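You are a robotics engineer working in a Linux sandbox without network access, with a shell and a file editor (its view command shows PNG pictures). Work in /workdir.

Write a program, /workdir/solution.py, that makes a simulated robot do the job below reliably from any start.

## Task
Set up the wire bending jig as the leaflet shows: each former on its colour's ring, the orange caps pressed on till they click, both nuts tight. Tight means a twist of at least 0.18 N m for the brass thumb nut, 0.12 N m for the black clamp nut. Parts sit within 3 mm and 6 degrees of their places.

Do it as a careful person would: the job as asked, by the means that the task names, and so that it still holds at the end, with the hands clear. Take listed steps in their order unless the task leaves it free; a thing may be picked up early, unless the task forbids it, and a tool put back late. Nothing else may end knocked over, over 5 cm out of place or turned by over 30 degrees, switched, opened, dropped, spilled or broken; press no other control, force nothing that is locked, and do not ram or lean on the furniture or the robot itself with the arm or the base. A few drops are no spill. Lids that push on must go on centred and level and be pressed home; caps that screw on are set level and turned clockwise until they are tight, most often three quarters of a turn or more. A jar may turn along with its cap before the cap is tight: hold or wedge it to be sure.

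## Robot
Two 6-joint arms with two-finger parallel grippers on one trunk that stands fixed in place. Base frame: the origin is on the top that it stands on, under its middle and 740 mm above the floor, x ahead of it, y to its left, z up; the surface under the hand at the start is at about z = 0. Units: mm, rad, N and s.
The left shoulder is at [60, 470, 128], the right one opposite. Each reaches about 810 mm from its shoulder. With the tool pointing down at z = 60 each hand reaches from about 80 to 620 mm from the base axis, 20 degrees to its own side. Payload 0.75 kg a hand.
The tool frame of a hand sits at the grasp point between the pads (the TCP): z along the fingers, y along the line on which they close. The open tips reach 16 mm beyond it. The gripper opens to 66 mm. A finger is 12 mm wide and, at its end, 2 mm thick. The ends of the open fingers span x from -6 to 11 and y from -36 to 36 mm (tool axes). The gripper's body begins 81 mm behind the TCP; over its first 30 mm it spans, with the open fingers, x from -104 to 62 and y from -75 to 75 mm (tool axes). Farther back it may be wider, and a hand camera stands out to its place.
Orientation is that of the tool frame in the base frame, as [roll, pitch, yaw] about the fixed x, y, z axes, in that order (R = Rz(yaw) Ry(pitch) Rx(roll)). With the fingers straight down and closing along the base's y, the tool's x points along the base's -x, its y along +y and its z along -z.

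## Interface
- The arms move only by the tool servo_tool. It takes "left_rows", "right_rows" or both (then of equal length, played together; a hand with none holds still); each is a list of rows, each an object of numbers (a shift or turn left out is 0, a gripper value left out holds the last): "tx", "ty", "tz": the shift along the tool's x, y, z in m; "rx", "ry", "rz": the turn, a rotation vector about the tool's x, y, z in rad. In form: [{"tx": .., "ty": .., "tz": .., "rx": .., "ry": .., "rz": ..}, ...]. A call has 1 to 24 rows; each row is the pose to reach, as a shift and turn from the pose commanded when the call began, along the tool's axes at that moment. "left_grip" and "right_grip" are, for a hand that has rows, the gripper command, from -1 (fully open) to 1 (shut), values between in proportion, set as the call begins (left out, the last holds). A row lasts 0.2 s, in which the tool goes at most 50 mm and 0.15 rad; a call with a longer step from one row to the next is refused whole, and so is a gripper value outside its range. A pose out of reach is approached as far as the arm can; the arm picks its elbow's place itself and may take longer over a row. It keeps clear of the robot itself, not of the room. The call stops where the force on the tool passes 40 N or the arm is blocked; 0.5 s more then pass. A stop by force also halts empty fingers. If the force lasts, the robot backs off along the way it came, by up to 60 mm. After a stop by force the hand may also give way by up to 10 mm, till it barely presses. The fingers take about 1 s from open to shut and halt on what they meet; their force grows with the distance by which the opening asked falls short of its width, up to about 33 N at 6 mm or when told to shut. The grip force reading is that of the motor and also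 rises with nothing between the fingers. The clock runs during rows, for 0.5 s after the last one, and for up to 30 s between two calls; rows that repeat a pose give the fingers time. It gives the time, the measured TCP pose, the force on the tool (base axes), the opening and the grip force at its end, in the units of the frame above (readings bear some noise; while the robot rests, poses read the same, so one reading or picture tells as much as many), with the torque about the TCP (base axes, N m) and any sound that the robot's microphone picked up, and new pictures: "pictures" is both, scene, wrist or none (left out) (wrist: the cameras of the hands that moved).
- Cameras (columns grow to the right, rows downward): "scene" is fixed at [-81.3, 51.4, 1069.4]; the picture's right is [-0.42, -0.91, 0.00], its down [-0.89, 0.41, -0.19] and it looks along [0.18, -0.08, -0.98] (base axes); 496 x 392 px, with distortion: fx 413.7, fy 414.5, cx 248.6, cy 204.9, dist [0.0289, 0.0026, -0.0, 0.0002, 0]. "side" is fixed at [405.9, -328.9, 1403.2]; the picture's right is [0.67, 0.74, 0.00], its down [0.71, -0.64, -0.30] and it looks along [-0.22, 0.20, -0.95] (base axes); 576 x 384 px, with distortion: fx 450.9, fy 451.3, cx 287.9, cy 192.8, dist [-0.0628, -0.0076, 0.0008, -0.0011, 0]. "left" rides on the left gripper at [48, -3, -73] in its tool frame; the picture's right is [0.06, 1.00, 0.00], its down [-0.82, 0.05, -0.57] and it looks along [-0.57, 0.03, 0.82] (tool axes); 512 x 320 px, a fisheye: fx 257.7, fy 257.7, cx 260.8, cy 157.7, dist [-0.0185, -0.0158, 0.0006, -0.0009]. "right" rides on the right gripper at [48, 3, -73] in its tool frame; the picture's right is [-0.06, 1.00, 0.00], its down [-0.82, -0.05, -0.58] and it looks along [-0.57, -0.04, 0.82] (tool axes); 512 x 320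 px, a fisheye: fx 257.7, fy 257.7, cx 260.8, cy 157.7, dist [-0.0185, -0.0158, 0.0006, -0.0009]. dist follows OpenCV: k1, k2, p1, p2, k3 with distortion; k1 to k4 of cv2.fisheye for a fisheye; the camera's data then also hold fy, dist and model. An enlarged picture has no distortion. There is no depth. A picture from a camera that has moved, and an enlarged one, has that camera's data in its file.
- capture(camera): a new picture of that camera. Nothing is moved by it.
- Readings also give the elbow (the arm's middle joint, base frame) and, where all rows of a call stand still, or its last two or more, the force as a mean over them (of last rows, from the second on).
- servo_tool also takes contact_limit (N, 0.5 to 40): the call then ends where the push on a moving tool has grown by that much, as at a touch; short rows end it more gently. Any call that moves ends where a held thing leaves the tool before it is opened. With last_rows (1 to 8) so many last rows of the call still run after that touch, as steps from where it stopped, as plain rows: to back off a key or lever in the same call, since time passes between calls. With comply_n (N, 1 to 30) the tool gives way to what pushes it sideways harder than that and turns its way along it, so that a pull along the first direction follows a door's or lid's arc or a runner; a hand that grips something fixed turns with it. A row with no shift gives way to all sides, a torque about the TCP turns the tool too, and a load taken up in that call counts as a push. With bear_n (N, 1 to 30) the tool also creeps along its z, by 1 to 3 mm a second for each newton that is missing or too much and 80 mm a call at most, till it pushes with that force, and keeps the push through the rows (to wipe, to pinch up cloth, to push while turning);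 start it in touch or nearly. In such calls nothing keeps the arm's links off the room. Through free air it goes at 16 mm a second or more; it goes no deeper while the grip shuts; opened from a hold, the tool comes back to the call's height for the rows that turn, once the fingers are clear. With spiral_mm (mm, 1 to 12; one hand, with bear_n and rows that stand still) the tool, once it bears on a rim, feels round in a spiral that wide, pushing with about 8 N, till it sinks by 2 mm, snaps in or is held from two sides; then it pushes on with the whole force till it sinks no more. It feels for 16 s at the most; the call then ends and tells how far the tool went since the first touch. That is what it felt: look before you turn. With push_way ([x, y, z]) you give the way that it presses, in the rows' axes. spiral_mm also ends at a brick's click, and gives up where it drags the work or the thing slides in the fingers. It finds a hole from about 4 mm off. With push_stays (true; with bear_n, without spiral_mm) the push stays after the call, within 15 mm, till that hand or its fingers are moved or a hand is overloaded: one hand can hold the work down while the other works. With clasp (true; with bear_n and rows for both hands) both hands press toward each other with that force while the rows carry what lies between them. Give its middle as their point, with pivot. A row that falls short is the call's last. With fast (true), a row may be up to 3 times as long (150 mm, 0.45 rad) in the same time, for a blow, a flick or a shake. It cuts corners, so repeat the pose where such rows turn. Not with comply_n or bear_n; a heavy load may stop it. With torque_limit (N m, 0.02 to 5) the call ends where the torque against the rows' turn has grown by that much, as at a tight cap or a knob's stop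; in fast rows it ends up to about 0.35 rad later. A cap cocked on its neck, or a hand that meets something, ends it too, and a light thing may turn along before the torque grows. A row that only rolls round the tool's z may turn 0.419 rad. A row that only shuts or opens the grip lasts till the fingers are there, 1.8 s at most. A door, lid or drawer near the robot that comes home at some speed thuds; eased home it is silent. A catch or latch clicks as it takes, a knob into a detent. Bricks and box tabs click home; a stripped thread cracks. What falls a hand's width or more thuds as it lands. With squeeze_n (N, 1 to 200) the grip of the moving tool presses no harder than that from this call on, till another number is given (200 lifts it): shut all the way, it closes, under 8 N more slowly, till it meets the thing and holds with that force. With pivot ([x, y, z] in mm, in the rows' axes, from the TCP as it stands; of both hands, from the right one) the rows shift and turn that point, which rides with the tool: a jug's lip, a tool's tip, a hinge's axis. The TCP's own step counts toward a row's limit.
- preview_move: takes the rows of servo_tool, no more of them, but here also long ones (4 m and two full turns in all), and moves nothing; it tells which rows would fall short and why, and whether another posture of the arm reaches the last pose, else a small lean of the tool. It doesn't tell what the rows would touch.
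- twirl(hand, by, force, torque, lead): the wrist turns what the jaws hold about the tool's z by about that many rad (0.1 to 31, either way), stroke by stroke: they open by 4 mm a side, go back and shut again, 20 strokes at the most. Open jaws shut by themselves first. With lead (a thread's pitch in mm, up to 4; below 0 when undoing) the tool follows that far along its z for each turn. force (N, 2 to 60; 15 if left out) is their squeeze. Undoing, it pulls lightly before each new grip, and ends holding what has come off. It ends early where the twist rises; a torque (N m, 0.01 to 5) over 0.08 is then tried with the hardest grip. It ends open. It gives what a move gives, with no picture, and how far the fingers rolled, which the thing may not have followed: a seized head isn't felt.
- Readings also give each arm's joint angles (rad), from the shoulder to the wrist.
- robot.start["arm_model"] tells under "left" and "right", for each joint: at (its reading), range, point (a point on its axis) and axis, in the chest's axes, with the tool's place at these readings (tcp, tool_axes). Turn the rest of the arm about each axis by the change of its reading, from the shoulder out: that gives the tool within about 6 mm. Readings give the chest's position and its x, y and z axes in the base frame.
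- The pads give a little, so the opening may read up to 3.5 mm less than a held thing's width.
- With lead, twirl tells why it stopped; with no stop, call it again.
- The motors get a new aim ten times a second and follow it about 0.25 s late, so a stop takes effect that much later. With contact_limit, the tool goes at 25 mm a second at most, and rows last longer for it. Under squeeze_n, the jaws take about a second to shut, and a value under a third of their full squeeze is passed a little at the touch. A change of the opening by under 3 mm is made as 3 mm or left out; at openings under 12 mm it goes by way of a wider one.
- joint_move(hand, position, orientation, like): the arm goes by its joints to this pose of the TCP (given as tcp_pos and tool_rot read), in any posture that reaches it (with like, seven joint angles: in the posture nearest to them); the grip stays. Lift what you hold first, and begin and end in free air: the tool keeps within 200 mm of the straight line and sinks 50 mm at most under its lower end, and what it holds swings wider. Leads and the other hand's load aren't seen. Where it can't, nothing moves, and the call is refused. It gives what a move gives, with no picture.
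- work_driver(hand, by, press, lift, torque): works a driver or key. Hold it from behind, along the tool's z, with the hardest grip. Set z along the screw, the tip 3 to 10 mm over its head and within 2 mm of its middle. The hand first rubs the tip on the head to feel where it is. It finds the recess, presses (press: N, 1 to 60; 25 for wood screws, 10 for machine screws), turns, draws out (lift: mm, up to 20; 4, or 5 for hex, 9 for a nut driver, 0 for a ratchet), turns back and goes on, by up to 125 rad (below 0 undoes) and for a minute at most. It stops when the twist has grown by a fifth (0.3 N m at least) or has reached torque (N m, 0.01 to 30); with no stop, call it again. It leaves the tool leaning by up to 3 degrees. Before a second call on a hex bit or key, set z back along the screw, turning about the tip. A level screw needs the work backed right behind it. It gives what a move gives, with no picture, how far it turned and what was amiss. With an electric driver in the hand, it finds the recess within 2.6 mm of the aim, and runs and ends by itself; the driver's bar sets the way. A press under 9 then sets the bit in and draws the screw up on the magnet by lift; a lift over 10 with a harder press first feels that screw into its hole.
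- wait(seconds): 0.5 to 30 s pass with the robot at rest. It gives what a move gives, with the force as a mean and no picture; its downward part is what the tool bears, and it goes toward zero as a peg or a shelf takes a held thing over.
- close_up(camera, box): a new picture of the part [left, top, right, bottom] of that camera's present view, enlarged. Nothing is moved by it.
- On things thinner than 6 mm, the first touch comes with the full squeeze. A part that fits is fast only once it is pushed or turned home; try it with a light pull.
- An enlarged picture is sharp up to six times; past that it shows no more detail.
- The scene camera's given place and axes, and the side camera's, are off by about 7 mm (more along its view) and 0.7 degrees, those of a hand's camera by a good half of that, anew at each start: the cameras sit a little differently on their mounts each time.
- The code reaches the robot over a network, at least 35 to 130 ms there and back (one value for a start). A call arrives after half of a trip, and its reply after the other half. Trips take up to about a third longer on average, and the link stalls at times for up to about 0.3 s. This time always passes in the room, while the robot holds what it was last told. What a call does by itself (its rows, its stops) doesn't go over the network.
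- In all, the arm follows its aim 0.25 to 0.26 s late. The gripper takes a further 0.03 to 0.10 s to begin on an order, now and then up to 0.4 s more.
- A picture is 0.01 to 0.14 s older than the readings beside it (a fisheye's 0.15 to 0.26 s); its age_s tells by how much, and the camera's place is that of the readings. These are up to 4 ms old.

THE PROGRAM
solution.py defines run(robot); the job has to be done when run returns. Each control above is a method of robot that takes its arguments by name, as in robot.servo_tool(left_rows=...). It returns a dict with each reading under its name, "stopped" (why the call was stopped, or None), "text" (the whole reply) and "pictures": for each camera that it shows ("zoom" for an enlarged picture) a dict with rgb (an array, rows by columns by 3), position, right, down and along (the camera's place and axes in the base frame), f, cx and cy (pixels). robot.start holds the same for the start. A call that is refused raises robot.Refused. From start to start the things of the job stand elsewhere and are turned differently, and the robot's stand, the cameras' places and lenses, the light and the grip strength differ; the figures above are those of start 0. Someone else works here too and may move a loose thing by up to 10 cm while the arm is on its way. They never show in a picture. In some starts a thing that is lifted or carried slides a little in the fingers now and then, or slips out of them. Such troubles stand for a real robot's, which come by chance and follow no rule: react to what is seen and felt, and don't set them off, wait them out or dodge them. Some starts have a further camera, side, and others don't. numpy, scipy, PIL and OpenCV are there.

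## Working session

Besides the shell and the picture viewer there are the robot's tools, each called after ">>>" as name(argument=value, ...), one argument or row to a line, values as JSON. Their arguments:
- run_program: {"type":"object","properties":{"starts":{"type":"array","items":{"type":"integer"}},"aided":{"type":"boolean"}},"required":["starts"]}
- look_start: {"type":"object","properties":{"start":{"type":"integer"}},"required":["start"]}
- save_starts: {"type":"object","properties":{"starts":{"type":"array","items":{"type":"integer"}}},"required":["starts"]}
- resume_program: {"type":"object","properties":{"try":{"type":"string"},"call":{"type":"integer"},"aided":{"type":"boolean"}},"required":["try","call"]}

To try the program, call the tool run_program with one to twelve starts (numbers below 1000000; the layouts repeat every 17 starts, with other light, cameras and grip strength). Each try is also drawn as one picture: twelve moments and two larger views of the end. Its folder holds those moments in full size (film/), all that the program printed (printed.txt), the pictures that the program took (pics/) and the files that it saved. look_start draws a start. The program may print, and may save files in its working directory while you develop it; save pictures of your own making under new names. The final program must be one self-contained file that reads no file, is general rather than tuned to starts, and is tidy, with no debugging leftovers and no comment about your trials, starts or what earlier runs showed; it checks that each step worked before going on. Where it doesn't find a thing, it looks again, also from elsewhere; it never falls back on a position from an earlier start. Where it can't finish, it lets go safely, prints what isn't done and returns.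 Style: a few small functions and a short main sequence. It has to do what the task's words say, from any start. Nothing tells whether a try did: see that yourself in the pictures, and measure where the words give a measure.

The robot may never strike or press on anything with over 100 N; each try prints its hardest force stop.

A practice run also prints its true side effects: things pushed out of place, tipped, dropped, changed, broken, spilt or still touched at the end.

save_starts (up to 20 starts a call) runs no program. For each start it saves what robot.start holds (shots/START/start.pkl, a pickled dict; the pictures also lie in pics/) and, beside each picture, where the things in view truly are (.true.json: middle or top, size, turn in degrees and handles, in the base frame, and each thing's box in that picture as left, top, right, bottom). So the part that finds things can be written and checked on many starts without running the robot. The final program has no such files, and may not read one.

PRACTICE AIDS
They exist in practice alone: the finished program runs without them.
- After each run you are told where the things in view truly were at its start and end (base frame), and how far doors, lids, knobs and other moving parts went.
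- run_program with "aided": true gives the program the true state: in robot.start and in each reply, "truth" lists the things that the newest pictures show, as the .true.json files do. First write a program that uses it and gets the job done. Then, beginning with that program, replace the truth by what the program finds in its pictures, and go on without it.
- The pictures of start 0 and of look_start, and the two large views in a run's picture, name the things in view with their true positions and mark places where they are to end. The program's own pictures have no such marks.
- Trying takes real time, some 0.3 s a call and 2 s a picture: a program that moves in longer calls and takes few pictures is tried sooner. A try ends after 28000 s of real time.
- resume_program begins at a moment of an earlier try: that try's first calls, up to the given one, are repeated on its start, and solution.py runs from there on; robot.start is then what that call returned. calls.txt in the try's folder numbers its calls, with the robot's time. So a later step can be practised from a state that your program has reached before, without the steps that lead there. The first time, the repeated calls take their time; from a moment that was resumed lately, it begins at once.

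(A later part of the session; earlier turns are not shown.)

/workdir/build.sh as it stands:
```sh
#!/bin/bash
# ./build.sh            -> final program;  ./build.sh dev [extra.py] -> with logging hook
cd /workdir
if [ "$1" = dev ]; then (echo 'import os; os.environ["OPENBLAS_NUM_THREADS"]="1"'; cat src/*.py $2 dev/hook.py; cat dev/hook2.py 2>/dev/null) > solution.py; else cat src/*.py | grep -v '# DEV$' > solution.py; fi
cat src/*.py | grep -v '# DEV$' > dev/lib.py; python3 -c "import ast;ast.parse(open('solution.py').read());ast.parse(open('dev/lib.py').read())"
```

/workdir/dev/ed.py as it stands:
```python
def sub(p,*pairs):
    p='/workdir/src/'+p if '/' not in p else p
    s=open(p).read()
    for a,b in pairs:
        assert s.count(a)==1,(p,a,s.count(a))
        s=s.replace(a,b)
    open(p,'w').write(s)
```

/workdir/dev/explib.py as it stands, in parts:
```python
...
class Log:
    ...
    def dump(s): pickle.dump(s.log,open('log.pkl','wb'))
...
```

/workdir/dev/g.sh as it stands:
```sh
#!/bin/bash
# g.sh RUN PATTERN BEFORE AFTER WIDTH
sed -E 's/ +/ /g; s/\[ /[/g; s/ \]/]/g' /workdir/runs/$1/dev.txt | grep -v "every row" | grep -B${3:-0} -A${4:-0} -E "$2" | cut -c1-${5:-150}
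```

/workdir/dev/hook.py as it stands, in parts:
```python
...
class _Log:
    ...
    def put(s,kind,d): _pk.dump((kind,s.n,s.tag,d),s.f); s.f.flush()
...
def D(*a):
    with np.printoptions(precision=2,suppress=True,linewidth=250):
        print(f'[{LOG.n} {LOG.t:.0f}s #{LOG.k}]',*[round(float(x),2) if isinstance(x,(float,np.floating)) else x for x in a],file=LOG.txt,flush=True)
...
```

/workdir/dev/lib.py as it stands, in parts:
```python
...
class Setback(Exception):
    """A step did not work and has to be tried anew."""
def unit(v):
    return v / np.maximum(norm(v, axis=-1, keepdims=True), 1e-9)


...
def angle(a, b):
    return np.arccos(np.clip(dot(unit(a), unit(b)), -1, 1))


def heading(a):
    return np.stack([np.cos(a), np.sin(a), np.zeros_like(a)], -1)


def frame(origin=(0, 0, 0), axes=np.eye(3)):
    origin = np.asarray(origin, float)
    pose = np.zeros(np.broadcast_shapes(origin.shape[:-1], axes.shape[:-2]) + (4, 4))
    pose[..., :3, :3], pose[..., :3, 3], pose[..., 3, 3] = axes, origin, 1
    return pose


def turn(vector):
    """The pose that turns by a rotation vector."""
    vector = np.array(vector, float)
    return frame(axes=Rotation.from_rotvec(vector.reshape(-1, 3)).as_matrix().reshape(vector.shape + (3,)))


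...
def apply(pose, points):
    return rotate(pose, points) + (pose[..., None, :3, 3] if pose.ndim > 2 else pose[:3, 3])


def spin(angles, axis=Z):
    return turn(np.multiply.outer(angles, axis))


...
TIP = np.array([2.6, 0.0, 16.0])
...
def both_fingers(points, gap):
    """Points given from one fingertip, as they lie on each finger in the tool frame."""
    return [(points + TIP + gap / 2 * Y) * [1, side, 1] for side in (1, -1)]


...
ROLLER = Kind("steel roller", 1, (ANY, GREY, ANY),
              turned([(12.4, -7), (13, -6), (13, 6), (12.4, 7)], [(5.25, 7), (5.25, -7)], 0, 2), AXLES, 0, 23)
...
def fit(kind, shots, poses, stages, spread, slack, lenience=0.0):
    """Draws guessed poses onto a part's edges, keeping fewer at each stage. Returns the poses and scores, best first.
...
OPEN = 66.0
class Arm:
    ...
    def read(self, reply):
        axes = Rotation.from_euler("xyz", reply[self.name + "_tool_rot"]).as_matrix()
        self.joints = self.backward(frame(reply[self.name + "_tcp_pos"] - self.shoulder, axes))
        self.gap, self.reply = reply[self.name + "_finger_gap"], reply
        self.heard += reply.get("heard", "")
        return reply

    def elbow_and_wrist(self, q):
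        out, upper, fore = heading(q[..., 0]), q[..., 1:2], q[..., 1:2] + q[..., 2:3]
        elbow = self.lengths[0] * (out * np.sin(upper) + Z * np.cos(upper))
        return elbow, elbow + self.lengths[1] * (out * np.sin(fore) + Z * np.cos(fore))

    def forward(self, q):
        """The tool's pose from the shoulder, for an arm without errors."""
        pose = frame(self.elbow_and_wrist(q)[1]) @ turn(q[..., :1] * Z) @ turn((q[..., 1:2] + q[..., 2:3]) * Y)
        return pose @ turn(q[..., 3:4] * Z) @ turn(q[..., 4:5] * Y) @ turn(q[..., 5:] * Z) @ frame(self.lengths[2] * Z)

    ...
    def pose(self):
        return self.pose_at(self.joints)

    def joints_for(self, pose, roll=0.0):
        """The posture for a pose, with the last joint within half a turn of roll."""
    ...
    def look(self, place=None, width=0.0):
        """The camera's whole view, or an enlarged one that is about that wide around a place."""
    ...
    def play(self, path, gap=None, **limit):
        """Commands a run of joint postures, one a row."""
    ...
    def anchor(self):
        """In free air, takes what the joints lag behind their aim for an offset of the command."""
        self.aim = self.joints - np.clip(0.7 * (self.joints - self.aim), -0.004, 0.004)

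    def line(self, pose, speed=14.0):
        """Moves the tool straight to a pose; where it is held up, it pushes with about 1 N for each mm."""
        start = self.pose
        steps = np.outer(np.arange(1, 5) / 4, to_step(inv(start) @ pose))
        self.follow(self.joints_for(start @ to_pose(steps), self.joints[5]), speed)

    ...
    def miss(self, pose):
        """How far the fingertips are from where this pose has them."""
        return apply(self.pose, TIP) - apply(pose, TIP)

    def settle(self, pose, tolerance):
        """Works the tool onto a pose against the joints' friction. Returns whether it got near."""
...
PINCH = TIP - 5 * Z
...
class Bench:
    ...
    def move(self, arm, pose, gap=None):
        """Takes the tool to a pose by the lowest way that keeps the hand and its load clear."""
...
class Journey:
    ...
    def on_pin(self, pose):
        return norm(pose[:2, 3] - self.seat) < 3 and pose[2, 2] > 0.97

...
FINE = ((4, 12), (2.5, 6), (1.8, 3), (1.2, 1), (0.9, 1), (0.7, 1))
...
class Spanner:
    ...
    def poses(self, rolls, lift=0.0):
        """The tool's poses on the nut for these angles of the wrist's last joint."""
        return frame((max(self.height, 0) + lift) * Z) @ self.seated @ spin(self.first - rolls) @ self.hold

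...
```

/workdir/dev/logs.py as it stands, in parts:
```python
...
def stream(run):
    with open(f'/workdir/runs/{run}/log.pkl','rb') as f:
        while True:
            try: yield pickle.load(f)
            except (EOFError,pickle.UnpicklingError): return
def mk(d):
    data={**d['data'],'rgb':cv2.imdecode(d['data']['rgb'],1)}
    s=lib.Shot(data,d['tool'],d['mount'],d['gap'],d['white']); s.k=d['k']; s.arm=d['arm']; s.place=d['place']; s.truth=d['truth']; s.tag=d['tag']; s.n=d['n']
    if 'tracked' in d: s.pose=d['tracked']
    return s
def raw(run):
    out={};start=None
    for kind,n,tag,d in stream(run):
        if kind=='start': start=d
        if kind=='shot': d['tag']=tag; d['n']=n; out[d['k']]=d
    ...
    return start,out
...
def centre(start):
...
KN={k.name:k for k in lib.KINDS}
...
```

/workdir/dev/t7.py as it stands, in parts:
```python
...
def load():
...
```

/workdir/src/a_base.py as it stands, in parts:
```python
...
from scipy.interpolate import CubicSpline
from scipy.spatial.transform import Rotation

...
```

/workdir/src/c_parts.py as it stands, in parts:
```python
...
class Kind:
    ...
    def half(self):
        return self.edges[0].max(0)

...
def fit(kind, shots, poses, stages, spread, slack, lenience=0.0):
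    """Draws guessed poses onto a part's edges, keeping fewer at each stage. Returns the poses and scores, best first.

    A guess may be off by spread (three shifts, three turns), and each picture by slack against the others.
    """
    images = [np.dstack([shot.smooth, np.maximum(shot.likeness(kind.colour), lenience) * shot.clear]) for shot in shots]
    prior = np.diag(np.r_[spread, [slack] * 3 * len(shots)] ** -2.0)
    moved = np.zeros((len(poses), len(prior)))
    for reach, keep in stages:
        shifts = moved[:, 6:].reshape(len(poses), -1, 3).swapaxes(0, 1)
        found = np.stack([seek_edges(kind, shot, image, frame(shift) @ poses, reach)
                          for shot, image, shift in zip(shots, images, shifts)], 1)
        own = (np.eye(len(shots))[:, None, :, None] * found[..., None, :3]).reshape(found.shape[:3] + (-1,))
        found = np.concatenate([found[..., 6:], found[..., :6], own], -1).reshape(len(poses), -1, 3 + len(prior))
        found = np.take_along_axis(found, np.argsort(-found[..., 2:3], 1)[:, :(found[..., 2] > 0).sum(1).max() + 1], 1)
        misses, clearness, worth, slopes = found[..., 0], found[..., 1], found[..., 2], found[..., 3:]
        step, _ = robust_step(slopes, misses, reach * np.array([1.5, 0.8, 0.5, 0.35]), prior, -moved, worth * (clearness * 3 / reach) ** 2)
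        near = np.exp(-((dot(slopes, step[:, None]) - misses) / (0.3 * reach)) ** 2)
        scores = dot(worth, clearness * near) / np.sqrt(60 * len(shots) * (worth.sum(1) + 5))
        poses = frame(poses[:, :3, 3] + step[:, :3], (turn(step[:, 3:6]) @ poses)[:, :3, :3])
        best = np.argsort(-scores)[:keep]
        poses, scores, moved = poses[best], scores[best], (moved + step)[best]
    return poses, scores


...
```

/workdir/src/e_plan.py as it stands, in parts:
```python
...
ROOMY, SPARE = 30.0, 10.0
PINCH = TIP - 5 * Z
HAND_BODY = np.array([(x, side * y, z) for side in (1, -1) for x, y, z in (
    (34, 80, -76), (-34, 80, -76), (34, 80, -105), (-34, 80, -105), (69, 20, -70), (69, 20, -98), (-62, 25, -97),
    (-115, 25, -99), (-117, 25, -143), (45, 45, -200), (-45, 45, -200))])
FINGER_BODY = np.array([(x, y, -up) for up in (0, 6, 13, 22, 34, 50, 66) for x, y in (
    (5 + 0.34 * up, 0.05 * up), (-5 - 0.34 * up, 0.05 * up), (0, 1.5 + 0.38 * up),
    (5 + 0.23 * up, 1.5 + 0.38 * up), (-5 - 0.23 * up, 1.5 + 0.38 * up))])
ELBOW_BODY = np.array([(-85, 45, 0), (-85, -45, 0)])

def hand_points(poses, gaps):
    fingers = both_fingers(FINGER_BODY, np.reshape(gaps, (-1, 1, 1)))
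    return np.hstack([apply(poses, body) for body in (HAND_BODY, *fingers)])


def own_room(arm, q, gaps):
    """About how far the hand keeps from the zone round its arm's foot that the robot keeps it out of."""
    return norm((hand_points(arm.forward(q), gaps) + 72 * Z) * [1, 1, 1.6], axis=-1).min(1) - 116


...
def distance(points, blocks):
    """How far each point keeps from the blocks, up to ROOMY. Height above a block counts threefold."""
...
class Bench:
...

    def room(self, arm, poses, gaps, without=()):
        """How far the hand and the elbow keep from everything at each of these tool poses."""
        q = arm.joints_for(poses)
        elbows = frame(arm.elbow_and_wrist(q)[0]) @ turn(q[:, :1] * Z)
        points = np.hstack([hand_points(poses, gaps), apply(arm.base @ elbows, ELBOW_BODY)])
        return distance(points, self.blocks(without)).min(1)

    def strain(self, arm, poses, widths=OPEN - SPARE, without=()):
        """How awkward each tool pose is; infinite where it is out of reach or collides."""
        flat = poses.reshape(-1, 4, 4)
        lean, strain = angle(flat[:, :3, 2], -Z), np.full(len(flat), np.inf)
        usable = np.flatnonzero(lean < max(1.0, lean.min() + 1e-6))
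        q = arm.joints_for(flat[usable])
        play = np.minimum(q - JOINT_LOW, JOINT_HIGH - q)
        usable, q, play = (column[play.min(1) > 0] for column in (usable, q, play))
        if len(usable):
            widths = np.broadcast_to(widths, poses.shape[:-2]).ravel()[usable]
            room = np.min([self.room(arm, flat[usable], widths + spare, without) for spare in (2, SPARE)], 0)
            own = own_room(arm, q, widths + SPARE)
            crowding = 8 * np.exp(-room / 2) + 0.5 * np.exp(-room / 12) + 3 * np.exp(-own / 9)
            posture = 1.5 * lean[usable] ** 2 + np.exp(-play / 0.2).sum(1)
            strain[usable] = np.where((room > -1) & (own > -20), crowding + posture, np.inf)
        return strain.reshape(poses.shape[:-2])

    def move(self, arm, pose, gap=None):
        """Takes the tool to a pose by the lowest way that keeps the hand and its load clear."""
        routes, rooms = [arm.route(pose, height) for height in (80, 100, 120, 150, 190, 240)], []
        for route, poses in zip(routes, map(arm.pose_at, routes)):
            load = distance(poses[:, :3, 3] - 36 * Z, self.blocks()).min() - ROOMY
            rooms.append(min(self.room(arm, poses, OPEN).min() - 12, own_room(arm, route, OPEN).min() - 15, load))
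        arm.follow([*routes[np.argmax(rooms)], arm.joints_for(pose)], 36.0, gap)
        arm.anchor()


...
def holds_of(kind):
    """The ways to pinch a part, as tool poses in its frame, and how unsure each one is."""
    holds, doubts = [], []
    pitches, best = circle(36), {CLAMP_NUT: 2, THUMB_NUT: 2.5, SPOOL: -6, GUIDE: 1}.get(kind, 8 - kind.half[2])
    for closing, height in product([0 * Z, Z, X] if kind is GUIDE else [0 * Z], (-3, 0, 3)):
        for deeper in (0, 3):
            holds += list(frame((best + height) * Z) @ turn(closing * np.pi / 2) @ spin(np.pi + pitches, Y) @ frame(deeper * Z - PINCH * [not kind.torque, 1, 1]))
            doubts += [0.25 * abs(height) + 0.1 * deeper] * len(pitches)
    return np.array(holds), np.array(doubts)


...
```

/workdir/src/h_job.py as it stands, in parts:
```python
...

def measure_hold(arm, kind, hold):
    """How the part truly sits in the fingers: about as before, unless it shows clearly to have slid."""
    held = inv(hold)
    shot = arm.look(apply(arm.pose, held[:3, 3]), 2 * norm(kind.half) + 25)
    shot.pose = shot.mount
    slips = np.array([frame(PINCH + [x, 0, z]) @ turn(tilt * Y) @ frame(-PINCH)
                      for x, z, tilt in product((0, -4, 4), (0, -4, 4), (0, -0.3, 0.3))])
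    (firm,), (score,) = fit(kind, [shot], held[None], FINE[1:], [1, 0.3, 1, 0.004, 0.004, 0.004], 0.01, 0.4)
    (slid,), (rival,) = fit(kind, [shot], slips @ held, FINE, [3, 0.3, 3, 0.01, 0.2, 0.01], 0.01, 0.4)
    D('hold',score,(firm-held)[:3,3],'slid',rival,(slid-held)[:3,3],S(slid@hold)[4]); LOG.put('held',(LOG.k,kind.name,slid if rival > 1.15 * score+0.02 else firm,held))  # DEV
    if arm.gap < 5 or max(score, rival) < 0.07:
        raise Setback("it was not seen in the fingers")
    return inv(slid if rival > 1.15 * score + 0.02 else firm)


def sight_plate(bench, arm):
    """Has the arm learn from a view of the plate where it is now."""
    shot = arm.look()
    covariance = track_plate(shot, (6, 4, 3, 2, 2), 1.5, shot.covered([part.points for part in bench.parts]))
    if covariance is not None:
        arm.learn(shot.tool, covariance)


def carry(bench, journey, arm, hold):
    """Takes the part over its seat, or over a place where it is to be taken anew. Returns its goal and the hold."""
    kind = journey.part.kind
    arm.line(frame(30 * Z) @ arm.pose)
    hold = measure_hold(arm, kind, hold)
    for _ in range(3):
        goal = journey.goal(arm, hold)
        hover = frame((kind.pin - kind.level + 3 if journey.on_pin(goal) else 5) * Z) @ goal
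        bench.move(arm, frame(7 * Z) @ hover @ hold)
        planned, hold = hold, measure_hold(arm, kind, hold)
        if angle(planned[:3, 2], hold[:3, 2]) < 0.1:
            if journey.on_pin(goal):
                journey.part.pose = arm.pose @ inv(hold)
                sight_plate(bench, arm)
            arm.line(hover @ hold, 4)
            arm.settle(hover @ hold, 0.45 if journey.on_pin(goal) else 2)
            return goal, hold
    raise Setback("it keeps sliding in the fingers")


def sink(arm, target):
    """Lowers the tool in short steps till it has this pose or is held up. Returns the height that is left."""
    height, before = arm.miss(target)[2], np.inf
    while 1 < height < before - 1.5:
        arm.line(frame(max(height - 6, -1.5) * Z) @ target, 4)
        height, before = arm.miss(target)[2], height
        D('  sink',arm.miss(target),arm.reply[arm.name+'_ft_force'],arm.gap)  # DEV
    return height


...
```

View /workdir/start0/pics/000_scene.png

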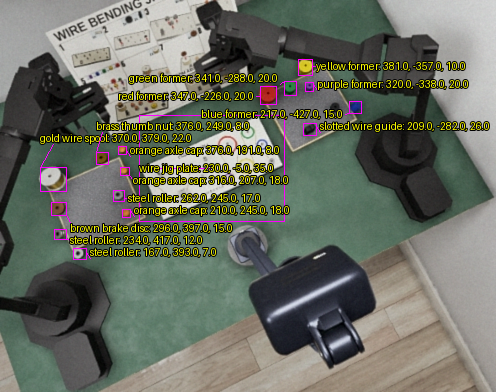

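```bash
cd /workdir && cat dev/ed.py && python3 - <<'E'
import sys; sys.path.insert(0,'dev')
from ed import sub
sub('e_plan.py',('''HAND_BODY = np.array([(x, side * y, z) for side in (1, -1) for x, y, z in (
    (34, 80, -76), (-34, 80, -76), (34, 80, -105), (-34, 80, -105), (69, 20, -70), (69, 20, -98), (-62, 25, -97),
    (-115, 25, -99), (-117, 25, -143), (45, 45, -200), (-45, 45, -200))])
''','''HAND_BODY = np.array([*product((-30, -10, 10, 30), np.linspace(-75, 75, 9), (-100, -81)),
                      *product((44, 64), (-19, 0, 19), (-95, -73)),
                      *product((-112, -96, -79, -62), (-21, 0, 21), (-140, -120, -101)),
                      *product((-40, 40), (-40, 40), (-150, -200))])
'''),('''def hand_points(poses, gaps):
    fingers = both_fingers(FINGER_BODY, np.reshape(gaps, (-1, 1, 1)))
    return np.hstack([apply(poses, body) for body in (HAND_BODY, *fingers)])


def own_room(arm, q, gaps):
    """About how far the hand keeps from the zone round its arm's foot that the robot keeps it out of."""
    return norm((hand_points(arm.forward(q), gaps) + 72 * Z) * [1, 1, 1.6], axis=-1).min(1) - 116
''','''def finger_points(poses, *gaps):
    fingers = (finger for gap in gaps for finger in both_fingers(FINGER_BODY, np.reshape(gap, (-1, 1, 1))))
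    return np.hstack([apply(poses, finger) for finger in fingers])


def own_room(arm, q, gaps):
    """About how far the hand keeps from the zone round its arm's foot that the robot keeps it out of."""
    points = np.hstack([apply(arm.forward(q), HAND_BODY), finger_points(arm.forward(q), gaps)])
    return norm((points + 72 * Z) * [1, 1, 1.6], axis=-1).min(1) - 116
'''),('''    def room(self, arm, poses, gaps, without=()):
        """How far the hand and the elbow keep from everything at each of these tool poses."""
        q = arm.joints_for(poses)
        elbows = frame(arm.elbow_and_wrist(q)[0]) @ turn(q[:, :1] * Z)
        points = np.hstack([hand_points(poses, gaps), apply(arm.base @ elbows, ELBOW_BODY)])
        return distance(points, self.blocks(without)).min(1)
''','''    def room(self, arm, poses, widths=OPEN - SPARE, without=()):
        """How far the hand and the elbow keep from everything at each of these tool poses."""
        q, blocks = arm.joints_for(poses), self.blocks(without)
        elbows = frame(arm.elbow_and_wrist(q)[0]) @ spin(q[:, 0])
        body = np.hstack([apply(poses, HAND_BODY), apply(arm.base @ elbows, ELBOW_BODY)])
        fingers = finger_points(poses, widths + 2, widths + SPARE)
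        return np.minimum(distance(body, blocks).min(1) - 10, distance(fingers, blocks).min(1))
'''),('''            room = np.min([self.room(arm, flat[usable], widths + spare, without) for spare in (2, SPARE)], 0)
            own = own_room(arm, q, widths + SPARE)
''','''            room, own = self.room(arm, flat[usable], widths, without), own_room(arm, q, widths + SPARE)
'''),('self.room(arm, poses, OPEN).min() - 12','self.room(arm, poses).min() - 12'),
('''        for deeper in (0, 3):''','''        for deeper, doubt in ((0, 0), (3, 0.3), (-3, 0.9)):'''),
('0.25 * abs(height) + 0.1 * deeper','0.25 * abs(height) + doubt'))
E
./build.sh dev
cat > dev/h2.py <<'E'
import sys,os; sys.path.insert(0,'/workdir/dev')
from logs import *; from lib import *
np.set_printoptions(precision=2,suppress=True,linewidth=200)
P=pickle.load(open('/workdir/dev/held.pkl','rb'))
out=[]
for s,k,name,held,a,b in P:
    kind=KN[name]; r=[]
    for d in (a,b):
        sh=mk(d); w=unit(held[:3,3]-sh.mount[:3,3]); F=turn(np.arctan2(w[0],w[2])*Y)
        sh.pose=inv(F)@sh.mount
        g=np.array([frame(x*X) for x in (0,-3,3)])@inv(F)@held
        (p,),(sc,)=fit(kind,[sh],g,FINE[1:],[2,.5,.02,.002,.002,.002],.01,.4)
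        r.append((*(p-inv(F)@held)[:2,3],sc,np.degrees(angle(d['tool'][:3,2],-Z))))
    out.append((s,k,name,np.array(r)))
pickle.dump(out,open('/workdir/dev/h2.pkl','wb'))
from collections import defaultdict
G=defaultdict(list)
for s,k,name,r in out: G[name].append((s,k,r))
for n,l in G.items():
    print(n)
    print('  first ',' '.join(f'{r[0,0]:5.1f}' for s,k,r in l))
    print('  d perp',' '.join(f'{r[1,0]-r[0,0]:5.1f}' for s,k,r in l))
    print('  y2    ',' '.join(f'{r[1,1]:5.1f}' for s,k,r in l))
    print('  start ',' '.join(f'{s:5d}' for s,k,r in l))
E
OPENBLAS_NUM_THREADS=1 python3 dev/h2.py
```

```text
def sub(p,*pairs):
    p='/workdir/src/'+p if '/' not in p else p
    s=open(p).read()
    for a,b in pairs:
        assert s.count(a)==1,(p,a,s.count(a))
        s=s.replace(a,b)
    open(p,'w').write(s)
black clamp nut
  first    0.0   0.5  -0.3   0.3  -0.6   0.3   0.0   0.9   0.1   0.4
  d perp  -0.0  -0.1   0.1   0.2   0.0  -0.0   0.2  -0.0  -0.1  -0.0
  y2       0.0   0.0  -0.1  -0.1   0.0  -0.0  -0.0   0.0  -0.0  -0.0
  start      2     4     5     7     8     9    10    12    13    14
slotted wire guide
  first    0.5  -0.5   0.1   0.9   0.1  -0.2   0.8   0.5  -0.3   0.5   0.2   0.3  -0.5  -0.2   0.3  -0.9  -0.2
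  d perp   0.6   1.2  -0.0   0.1   0.1   0.2   0.3   0.1   0.3   0.1   0.3   0.1   0.0   0.1  -0.2   0.0  -0.1
  y2       0.1   0.3   0.1   0.0   0.1  -0.2   0.0   0.2   0.2  -0.1  -0.1  -0.1  -0.1  -0.0  -0.2   0.2   0.2
  start      2     4     4     4     4     5     7     8     8     8     9     9     9    10    12    13    14
steel roller
  first    0.5  -0.5  -0.8   0.8   1.5   0.1   0.0   1.2  -1.1  -0.9  -0.4   0.9  -0.2  -0.7  -0.5   0.2   0.5  -0.1  -0.1   1.0   1.5  -0.1  -0.8  -0.1  -0.2  -0.1   0.0   0.2   1.1   0.4  -0.3   0.4
  d perp   0.1  -0.0   0.0   0.2   0.0   0.0  -0.0  -0.1   0.1   0.3  -0.1  -0.0   0.0   0.1  -0.2   0.2  -0.2   0.3   0.1   0.0  -0.0  -0.0   0.1   0.1  -0.0  -0.1   0.2  -0.0  -0.3   0.0   0.1  -0.0
  y2       0.1   0.1   0.0   0.1   0.1   0.1   0.0   0.1   0.0   0.0   0.1   0.1   0.1   0.1   0.1   0.1   0.1   0.1   0.1   0.1  -0.0   0.0  -0.0  -0.1  -0.1   0.1   0.1   0.1   0.0   0.1   0.0   0.1
  start      2     2     2     4     4     4     5     5     5     7     7     8     8     8     8     9     9    10    10    10    12    12    12    12    12    13    13    13    14    14    14    14
orange axle cap
  first   -0.1   1.6  -0.4  -0.1  -0.2   0.5   0.9   0.6   0.3  -0.3   0.1  -0.6   0.1   0.5  -0.2   0.1   1.1   0.7   0.2   0.8   1.2  -0.2  -0.1   0.3  -0.5  -0.9  -0.7   0.5   0.8  -0.3
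  d perp   0.1   0.0   0.1   1.5  -0.0  -0.2  -0.1   0.0   0.2   0.1  -0.0  -0.1   0.0   0.0   0.0  -0.0   0.1   0.3   0.2   0.2  -0.1   0.4  -0.1  -0.1   0.1  -0.2   0.1   0.1   0.0   0.1
  y2       0.0   0.1   0.1   0.1   0.0   0.1   0.1   0.1   0.0   0.2   0.0   0.0   0.1   0.1   0.1   0.2  -0.0   0.1   0.0   0.1   0.1   0.1   0.0   0.0   0.1   0.1  -0.1   0.1   0.1   0.0
  start      2     2     2     4     4     4     4     4     4     5     5     5     5     5     8     8     8    10    10    10    12    12    12    13    13    13    13    14    14    14
purple former
  first   -0.0   0.0  -0.2  -0.6   0.4  -0.6   1.6  -0.1   0.1
  d perp   0.1   0.2   0.0  -0.0   0.4   0.5   0.1  -0.1   0.1
  y2      -0.0   0.1   0.0   0.2  -0.0  -0.2  -0.0   0.0  -0.1
  start      2     2     2     4     5     5     8    10    14
blue former
  first    0.2   0.7   0.0  -0.3  -0.3   0.3
  d perp   0.0   0.1  -0.0   0.1   0.2  -0.0
  y2      -0.0   0.1  -0.2  -0.1  -0.0  -0.1
  start      2     4     5     8    10    14
green former
  first    0.7  -0.4   0.4  -0.0  -0.0   0.2
  d perp  -0.2  -0.0   0.3   0.0  -0.0  -0.3
  y2      -0.0  -0.1  -0.3  -0.2   0.0  -0.1
  start      2     5     5     8    10    14
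yellow former
  first    0.3   0.5   0.0  -0.4   0.2
  d perp   0.0   0.0   0.1   0.1   0.2
  y2       0.0  -0.1  -0.1  -0.1  -0.0
  start      2     5     8    10    14
red former
  first   -0.4  -0.2   0.5   0.3  -0.2
  d perp  -0.0  -0.0   0.1   0.2   0.1
  y2       0.0  -0.2  -0.1  -0.1   0.0
  start      2     5     8    10    14
gold wire spool
  first   -0.1  -0.3   0.7   0.6   0.2
  d perp  -0.0   0.1   0.0  -0.1  -0.1
  y2      -0.1  -0.0   0.1   0.0  -0.0
  start      2     5     8    10    14
brown brake disc
  first    0.0   0.7   0.3   0.4   0.5
  d perp   0.1   0.0   0.1   0.0   0.0
  y2       0.2   0.1   0.1   0.2   0.1
  start      2     5     8    10    14
brass thumb nut
  first    1.1   0.1  -0.4   0.1  -0.3
  d perp   0.1  -0.1   0.1   0.0   0.3
  y2       0.2   0.0   0.2   0.0   0.1
  start      2     5     8    10    14
```

```bash
cd /workdir && python3 - <<'E'
import sys; sys.path.insert(0,'dev')
from ed import sub
sub('a_base.py',('from scipy.spatial.transform','from scipy.linalg import block_diag\nfrom scipy.spatial.transform'))
sub('c_parts.py',('''    A guess may be off by spread (three shifts, three turns), and each picture by slack against the others.
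''','''    A guess may be off by spread (three shifts, three turns). Each picture may be off by slack, and by more
    along its line of sight.
'''),('''    prior = np.diag(np.r_[spread, [slack] * 3 * len(shots)] ** -2.0)
''','''    vague = [0.2 * (shot.pose[:3, 3] - poses[0, :3, 3]) / kind.half[0] for shot in shots]
    prior = inv(block_diag(np.diag(np.square(spread)), *(slack ** 2 * np.eye(3) + np.outer(v, v) for v in vague)))
'''))
E
./build.sh dev
cat > dev/h1.py <<'E'
import sys,os; sys.path.insert(0,'/workdir/dev')
from logs import *
P=[]
for s in (2,4,5,7,8,9,10,12,13,14):
    run=f'015_start{s}'; H={d[0]:d for kind,n,tag,d in stream(run) if kind=='held'}
    st,rw=raw(run); C=centre(st)
    for k in H:
        if k+1 in H and k-1 not in H:
            for j in(k,k+1):
                d=rw[j]; c=[t for t in d['truth'] if t['name']==H[k][1] and np.linalg.norm(t['centre']-C-d['place'])<12]
                d['truth']=c[0] if c else None
                if c: d['truth']['c']=c[0]['centre']-C
            P.append((s,k,H[k][1],H[k][3],rw[k],rw[k+1]))
print(len(P),P[5][5]['truth']); pickle.dump(P,open('/workdir/dev/held.pkl','wb'))
E
python3 dev/h1.py
cat > dev/h2.py <<'E'
import sys,os; sys.path.insert(0,'/workdir/dev')
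from logs import *; from lib import *
np.set_printoptions(precision=2,suppress=True,linewidth=200)
P=pickle.load(open('/workdir/dev/held.pkl','rb'))
slips = np.array([frame(PINCH + [x, 0, z]) @ turn(tilt * Y) @ frame(-PINCH) for x, z, tilt in product((0, -4, 4), (0, 4), (0, -0.3, 0.3))])
from collections import defaultdict
G=defaultdict(list)
for s,k,name,held,a,b in P:
    kind=KN[name]; r=[]
    for d,sp in ((a,[.6,.6,.4]),(b,[.2,.2,3])):
        sh=mk(d); T=sh.tool
        (p,),(sc,)=fit(kind,[sh],frame(np.outer([0,-4,-8],Z))@T@held,FINE[1:],[*sp,.004,.004,.004],.01,.4)
        (q,),(rv,)=fit(kind,[sh],T@slips@held,FINE,[2,2,3,.2,.2,.01],.01,.4)
        r.append((*(inv(T)@p-held)[:3,3],sc,rv,np.degrees(angle(p[:3,2],q[:3,2])),np.degrees(angle(p[:3,2],Z)),d['truth'].get('tilt',0) if d['truth'] else -1))
        held=inv(T)@p
    G[name].append((s,k,np.array(r)))
for n,l in G.items():
    print(n)
    for lab,f in (('dx2',lambda r:r[1,0]),('dz2',lambda r:r[1,2]),('sc',lambda r:100*r[1,3]),('gain',lambda r:100*(r[1,4]-r[1,3])),('dtilt',lambda r:r[1,5]),('terr',lambda r:(r[1,7]-r[1,6])*(r[1,7]>=0))):
        print(f'  {lab:6s}',' '.join((f'{f(r):4.1f}' if lab[0:2] in('dx','dz') else f'{f(r):4.0f}') for s,k,r in l))
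E
OPENBLAS_NUM_THREADS=1 python3 dev/h2.py
```

```text
135 {'name': 'orange axle cap', 'centre': [355.0, 7.0, 49.0], 'size': [18.0, 18.0, 15.0], 'yaw': -104.0, 'tilt': 3, 'foot_top_z': [41.0, 57.0], 'c': array([25., 12., 49.])}
black clamp nut
  dx2    -0.0 -0.0 -0.0 -0.0 -0.0 -0.0 -0.1 -0.0 -0.1 -0.0
  dz2     0.1 -0.1  0.0  0.3 -0.2  0.2  0.4 -0.5  0.2 -0.0
  sc       31   15   29   13   18   32   20   21   25   18
  gain      1    4    3    3    2   -0    5    1    2    2
  dtilt     1    3    1    2    1    1    3    2    1    1
  terr     -0   -0   -0   -0   -0   -0   -0   -0   -0   -0
slotted wire guide
  dx2     0.2  0.0 -0.0  0.4  0.1 -0.0 -0.1 -0.1 -0.0  0.0  0.1  0.1  0.0 -0.0  0.0 -0.0  0.0
  dz2     0.9  2.5  0.0 -0.3  0.4  0.3  0.9  0.4  0.0  0.3  0.2 -0.1 -0.1  0.2 -0.4 -0.1 -0.1
  sc       36   20   18   30   35   17   11   27   32   42   19   34   38   14   37   15   16
  gain      2    7    1    1    0    1    8   -0    6    1    2    1    3    6    2    2   -0
  dtilt    11    0    1    1    5    1    1    0    1    2    0    1    2    2    1    1    1
  terr     -0    0    1    1   -0    0   -0    0   -0    0    0    1    0    0   -0   -0   -1
steel roller
  dx2    -0.1  0.0  0.0 -0.0  0.0 -0.0  0.0 -0.0  0.0  0.0 -0.0 -0.0  0.0 -0.0  0.1  0.1  0.1  0.2  0.0  0.0 -0.0 -0.0 -0.0 -0.1 -0.1 -0.0  0.0 -0.0  0.0 -0.0 -0.0  0.0
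  dz2     0.4 -0.2 -0.2  0.3  0.1  0.0 -0.1  0.2  0.1  0.0 -0.4  0.2  0.0  0.2 -0.4  0.3 -0.0  0.4  0.2  0.1  0.2  0.1  0.1  0.3 -0.0 -0.0  0.4 -0.1  1.4  0.2  0.2 -0.0
  sc       36   32   32   30   24   29   38   41   37   23   30   37   26   28   28   29   26   33   30   34   43   39   42   42   42   27   30   38   19   31   31   26
  gain      2    4    0   -0    1    3    3    3    1   -5   -4    2    5   -1    3    1    6    1   -0    3    0    5    1    1   -2    3    1    1    9   -7    0   -2
  dtilt     1    6    2    1    2    4    1    1    0    8    3    1    1    4    5    1    3    1    0    1    0    1    1    1    1    3    1    1    7    6    1    4
  terr      1   -2   -1    1   -0    1   -0    0    0    1    1   -0   -0    1    1   -1   -0    1    0    0   -1   -0    0   -0   -0    1   -0    1    2    0   -0    1
orange axle cap
  dx2    -0.0  0.0 -0.0  0.3 -0.0  0.0  0.0 -0.0 -0.1 -0.0 -0.0 -0.2 -0.0 -0.0 -0.0 -0.0 -0.0  0.3  0.1  0.1 -0.0  0.0  0.0 -0.3  0.1  0.1  0.0 -0.0 -0.0 -0.0
  dz2     0.1 -0.2  0.1  0.1  0.1  0.0 -0.8  0.2  0.5  0.1  0.2 -0.2  0.2  0.1  0.4  0.1  0.7  0.8  0.5  0.7  0.5  1.2  0.0  0.5 -0.1 -0.7  0.2  0.3  0.3  0.0
  sc       14   15   17   11   19   14   18   15   17   16   26   13   16   16   16   17   18   14   16   20   20   16   16   18   16   16   13   19   18   17
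  gain      1    5   -2    4    9    4    1    1    1    2    5    1    1    1    1   -1    1    1    0   -0    1    3    2    1    1    3    2    1    1    2
  dtilt     1    0    3   12    5    2    1    1    4    2    4    7    1    4    3    1    1    9    3    6    0    1    5    1   18   21    4    4    0    1
  terr      1    1   -0    2    3    2    0    0    1    0    2   -3   -1   -0   -0    1   -0    1    0    0    0   -0    2   -2    0    0    0    0    0    0
purple former
  dx2    -0.0  0.7 -0.1 -0.0  0.2 -0.0 -0.0 -0.0 -0.0
  dz2     0.2 -0.9  0.2  0.4  0.2  0.6  0.2  0.0  0.2
  sc       22   29   25   20   30   22   26   26   26
  gain      2    3   -1    5    1    6    0    1    1
  dtilt     4    1    2    3    1    2    3    1    0
  terr      3   -1    0    1    1    1   -0    1   -0
blue former
  dx2    -0.0  0.0 -0.0 -0.0 -0.0 -0.0
  dz2     0.2  0.0  0.2  0.1  0.3  0.1
  sc       26   26   25   27   21   28
  gain      2    2    5    1    5    4
  dtilt     2    1    2    2    1    2
  terr      0    1    1    1   -0    1
green former
  dx2    -0.0 -0.1 -0.0  0.0 -0.1 -0.0
  dz2    -0.2  0.4  0.5  0.0  0.3 -0.2
  sc       20   14   20   20   19   16
  gain     -1    6    5    1    3    5
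  dtilt     2    8    1    2    3    1
  terr     -1    1    1   -1    0   -1
yellow former
  dx2    -0.1 -0.0  0.0 -0.1 -0.0
  dz2     0.7  0.2  0.1  0.4  0.5
  sc       16   18   26   14   16
  gain      5    1    4    4   -1
  dtilt     1    2    1    1    2
  terr      0    0    0   -0    0
red former
  dx2    -0.0  0.0 -0.1 -0.0 -0.0
  dz2     0.2 -0.1  0.4  0.5  0.2
  sc       22   23   27   21   28
  gain      2    1   -1    1    3
  dtilt     1    1    0    1    1
  terr     -1   -1   -0   -1    0
gold wire spool
  dx2     0.0 -0.1 -0.1 -0.1 -0.0
  dz2    -0.1  0.3  0.4  0.0  0.0
  sc       25   25   23   25   25
  gain      1    6    3    2    0
  dtilt     1    1    0    1    0
  terr     -0    0   -0   -0    0
brown brake disc
  dx2    -0.0 -0.0  0.0 -0.0 -0.0
  dz2     0.1  0.3  0.2  0.2  0.2
  sc       26   32   27   32   29
  gain      1    0    2    2    1
  dtilt     1    1    1    1    1
  terr      0    1    0   -0    0
brass thumb nut
  dx2    -0.0  0.0  0.0 -0.0  0.0
  dz2     0.5 -0.0 -0.0  0.1  0.3
  sc       15   19   17   14   16
  gain      2    3    2    0    0
  dtilt     1    2    2    1    0
  terr      0    0    1   -0    1
```

```bash
cd /workdir && for s in 1 2 4 5 7 8 9 10 12 13 14; do echo -n "$s: "; awk '/=====/{printf " %s:", substr($5,1,5)} /PECK/{printf "%.0f,", $5} /SETBACK/{printf "!"}' runs/015_start$s/dev.txt; echo; done; dev/g.sh 015_start12 "PECK" 4 0 110 | head -40
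```

```text
1:  black:!
2:  black: slott: steel: steel: steel: orang: orang: orang: purpl:! blue: green: yello: red: gold: brown: brass:
4:  black: slott:!!!!!11, steel:!16,13, steel:14, steel: orang: orang:7, orang: purpl: blue: green:
5:  black: slott: steel:14,14,15,10, steel: steel: orang: orang: orang: purpl:5, blue: green:! yello: red: gold: brown: brass:
7:  black: slott: steel: steel:21,19,22,10, steel:
8:  black: slott: steel: steel:!! steel: orang: orang:5,5,8,6, orang: purpl: blue: green: yello: red: gold: brown: brass:
9:  black: slott:! steel: steel:21, steel:
10:  black: slott: steel: steel: steel: orang: orang: orang: purpl: blue: green: yello: red:! gold:35,34, brown: brass:5,
12:  black: slott: steel: steel:13,14,14,14,14,14,13,14,!17,14,15,15,15,15,11,15,! steel: orang: orang: orang:
13:  black: slott: steel: steel:15, steel: orang: orang: orang:
14:  black: slott: steel:13, steel:15,15,15,15,15,15,14,15,! steel: orang: orang: orang: purpl: blue: green: yello: red: gold: brown: brass:5,
[245 504s #67] sink [-0.93 2.2 18.67] [-5.2, 8.7, -1.9] 24.2
[246 506s #67] sink [0.03 0.25 16.07] [-0.7, 1.2, -0.6] 24.2
[247 508s #67] sink [-0.25 0.82 12.82] [1.6, -2.0, -0.3] 24.2
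[248 510s #67] sink [0.25 0.71 12.73] [-0.2, -0.4, 3.4] 24.2
[248 510s #67] PECK 12.73
[254 520s #67] sink [0.81 -0.14 13.75] [4.2, -5.5, 2.0] 24.2
[254 520s #67] PECK 13.75
[262 533s #67] sink [0.57 -0.34 14.1] [1.2, 0.3, 2.3] 24.0
[263 535s #67] sink [0.57 -0.37 14.11] [-2.6, 5.0, 4.2] 24.0
[263 535s #67] PECK 14.11
[271 548s #67] sink [0.81 -1.72 14.65] [3.7, -7.0, 0.7] 24.0
[272 550s #67] sink [-0.17 0.16 14.24] [-4.6, 5.4, 0.1] 24.0
[272 550s #67] PECK 14.24
[280 563s #67] sink [1.06 -0.56 15.26] [3.0, -3.5, 0.9] 24.0
[281 565s #67] sink [1.26 -0.57 14.17] [-4.2, 7.1, 0.7] 24.0
[281 565s #67] PECK 14.17
[287 575s #67] sink [0.49 -0.01 14.06] [-0.7, 1.3, 3.5] 24.0
[288 577s #67] sink [0.48 -0.03 14.08] [1.0, -1.6, 7.6] 24.0
[288 577s #67] PECK 14.08
[296 590s #67] sink [0.85 -1. 14.57] [3.1, -5.6, -1.2] 24.0
[297 592s #67] sink [0.47 0.74 13.14] [-1.5, 2.7, -1.0] 24.0
[297 592s #67] PECK 13.14
[305 605s #67] sink [1.38 0.32 14.1] [1.7, -2.1, 6.2] 24.0
[306 607s #67] sink [1.41 0.28 14.14] [-3.1, 6.8, 3.3] 24.0
[306 607s #67] PECK 14.14
--
[341 668s #73] goal [-16. 33. 22.6] [0. 0. 1.] lean 0.02 strain 0.39 miss [0.05 0.25 25.53] elbow 1.02
[342 670s #73] sink [0.49 0.87 21.47] [0.0, 1.1, -0.7] 25.0
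[343 671s #73] sink [-0.44 1.72 18.15] [-5.8, 8.1, -1.3] 25.0
[344 673s #73] sink [1.35 -1.16 16.92] [2.0, -0.7, 0.8] 25.0
[344 673s #73] PECK 16.92
[350 683s #73] sink [1.06 -1.35 17.] [2.5, -4.9, 0.5] 25.0
[351 685s #73] sink [0.16 0.03 14.48] [0.5, -1.5, -0.6] 25.0
[352 687s #73] sink [0.24 -0.23 13.56] [-3.7, 5.1, 0.1] 25.0
[352 687s #73] PECK 13.56
[360 700s #73] sink [0.85 -0.48 15.21] [-2.6, 3.7, 1.7] 25.0
[361 702s #73] sink [0.86 -0.59 15.21] [-4.4, 7.7, 1.2] 25.0
[361 702s #73] PECK 15.21
[368 713s #73] sink [1.09 -0.9 15.09] [2.2, -2.8, 1.1] 25.0
[369 715s #73] sink [1.14 -0.87 15.14] [-5.1, 7.3, 0.1] 25.0
```

```bash
cd /workdir && python3 - <<'E'
import sys; sys.path.insert(0,'dev')
from ed import sub
s=open('src/h_job.py').read()
a=s.index('def measure_hold'); b=s.index('def sight_plate')
s=s[:a]+'''def measure_hold(arm, kind, hold, drops, spread):
    """How the part truly sits in the fingers. It may have slid down by one of the drops, and be off by spread."""
    held = arm.pose @ inv(hold)
    shot = arm.look(held[:3, 3], 2 * norm(kind.half) + 25)
    fits = [fit(kind, [shot], frame([-drop * Z]) @ held, FINE[1:], [*spread, 0.004, 0.004, 0.004], 0.01, 0.4) for drop in drops]
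    (pose,), (score,) = fits[np.argmax([score[0] - 0.03 * (drop > 0) for (_, score), drop in zip(fits, drops)])]
    D('hold',score,(pose-held)[:3,3]); LOG.put('held',(LOG.k,kind.name,inv(arm.pose)@pose,inv(hold)))  # DEV
    if arm.gap < 5 or score < 0.06:
        raise Setback("it was not seen in the fingers")
    return inv(pose) @ arm.pose


'''+s[b:]
a=s.index('def carry'); b=s.index('def sink')
s=s[:a]+'''def carry(bench, journey, arm, hold):
    """Takes the part over its seat, or over a place where it is to be taken anew. Returns its goal and the hold."""
    kind = journey.part.kind
    goal, hold = journey.goal(arm, hold), measure_hold(arm, kind, hold, [0], (0.8, 0.8, 0.5))
    hover = frame((kind.pin - kind.level + 3 if journey.on_pin(goal) else 5) * Z) @ goal
    arm.line(frame(30 * Z) @ arm.pose)
    bench.move(arm, frame(7 * Z) @ hover @ hold)
    hold = measure_hold(arm, kind, hold, [0, 4, 8], (0.25, 0.25, 2.5))
    if journey.on_pin(goal):
        journey.part.pose = arm.pose @ inv(hold)
        sight_plate(bench, arm)
    arm.line(hover @ hold, 4)
    arm.settle(hover @ hold, 0.45 if journey.on_pin(goal) else 2)
    return goal, hold


'''+s[b:]
open('src/h_job.py','w').write(s)
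E
cat > dev/x.py <<'E'

ORDER=[ROLLER]
_thread=thread
def thread(arm,target):
    for k in range(9):
        off=1.5*heading(2.4*k+LOG.k)
        arm.line(frame(off+18*Z)@target,4); arm.settle(frame(off+18*Z)@target,.5)
        h=sink(arm,frame(off)@target); t0=LOG.t; m0=arm.miss(target)
        if h>11:
            if k%3==0:
                r=arm.read(arm.robot.servo_tool(**{arm.name+'_rows':[{}]*4},bear_n=6,spiral_mm=3)); arm.aim=arm.joints
            elif k%3==1:
                a=np.arange(1,25)
                q=arm.joints_for(frame(off+(h-6)*Z)@target,arm.joints[5])
                qs=q+np.outer(np.sin(a*.9)*np.minimum(a,24-a)/12*.03,np.eye(6)[3])+np.outer(np.cos(a*.9)*np.minimum(a,24-a)/12*.02,np.eye(6)[4])
                arm.play(qs)
            else:
                a=np.arange(1,25); c=apply(target,TIP)
                arm.play(arm.joints_for(frame(c+off+(h-6)*Z)@spin(.2*np.sin(a*np.pi/6))@frame(-c)@target,arm.joints[5]))
            m1=arm.miss(target); t1=LOG.t
            h2=sink(arm,frame(m1*[1,1,0])@target)
            D('TRIAL',['spiral','wiggle','twist'][k%3],m0,m1,h2,t1-t0)
        else: D('TRIAL direct',m0)
        arm.line(frame(arm.miss(target)*[1,1,0]+20*Z)@target,4); arm.anchor()
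    _thread(arm,target)
E
./build.sh dev dev/x.py
```

```text
(no output)
```

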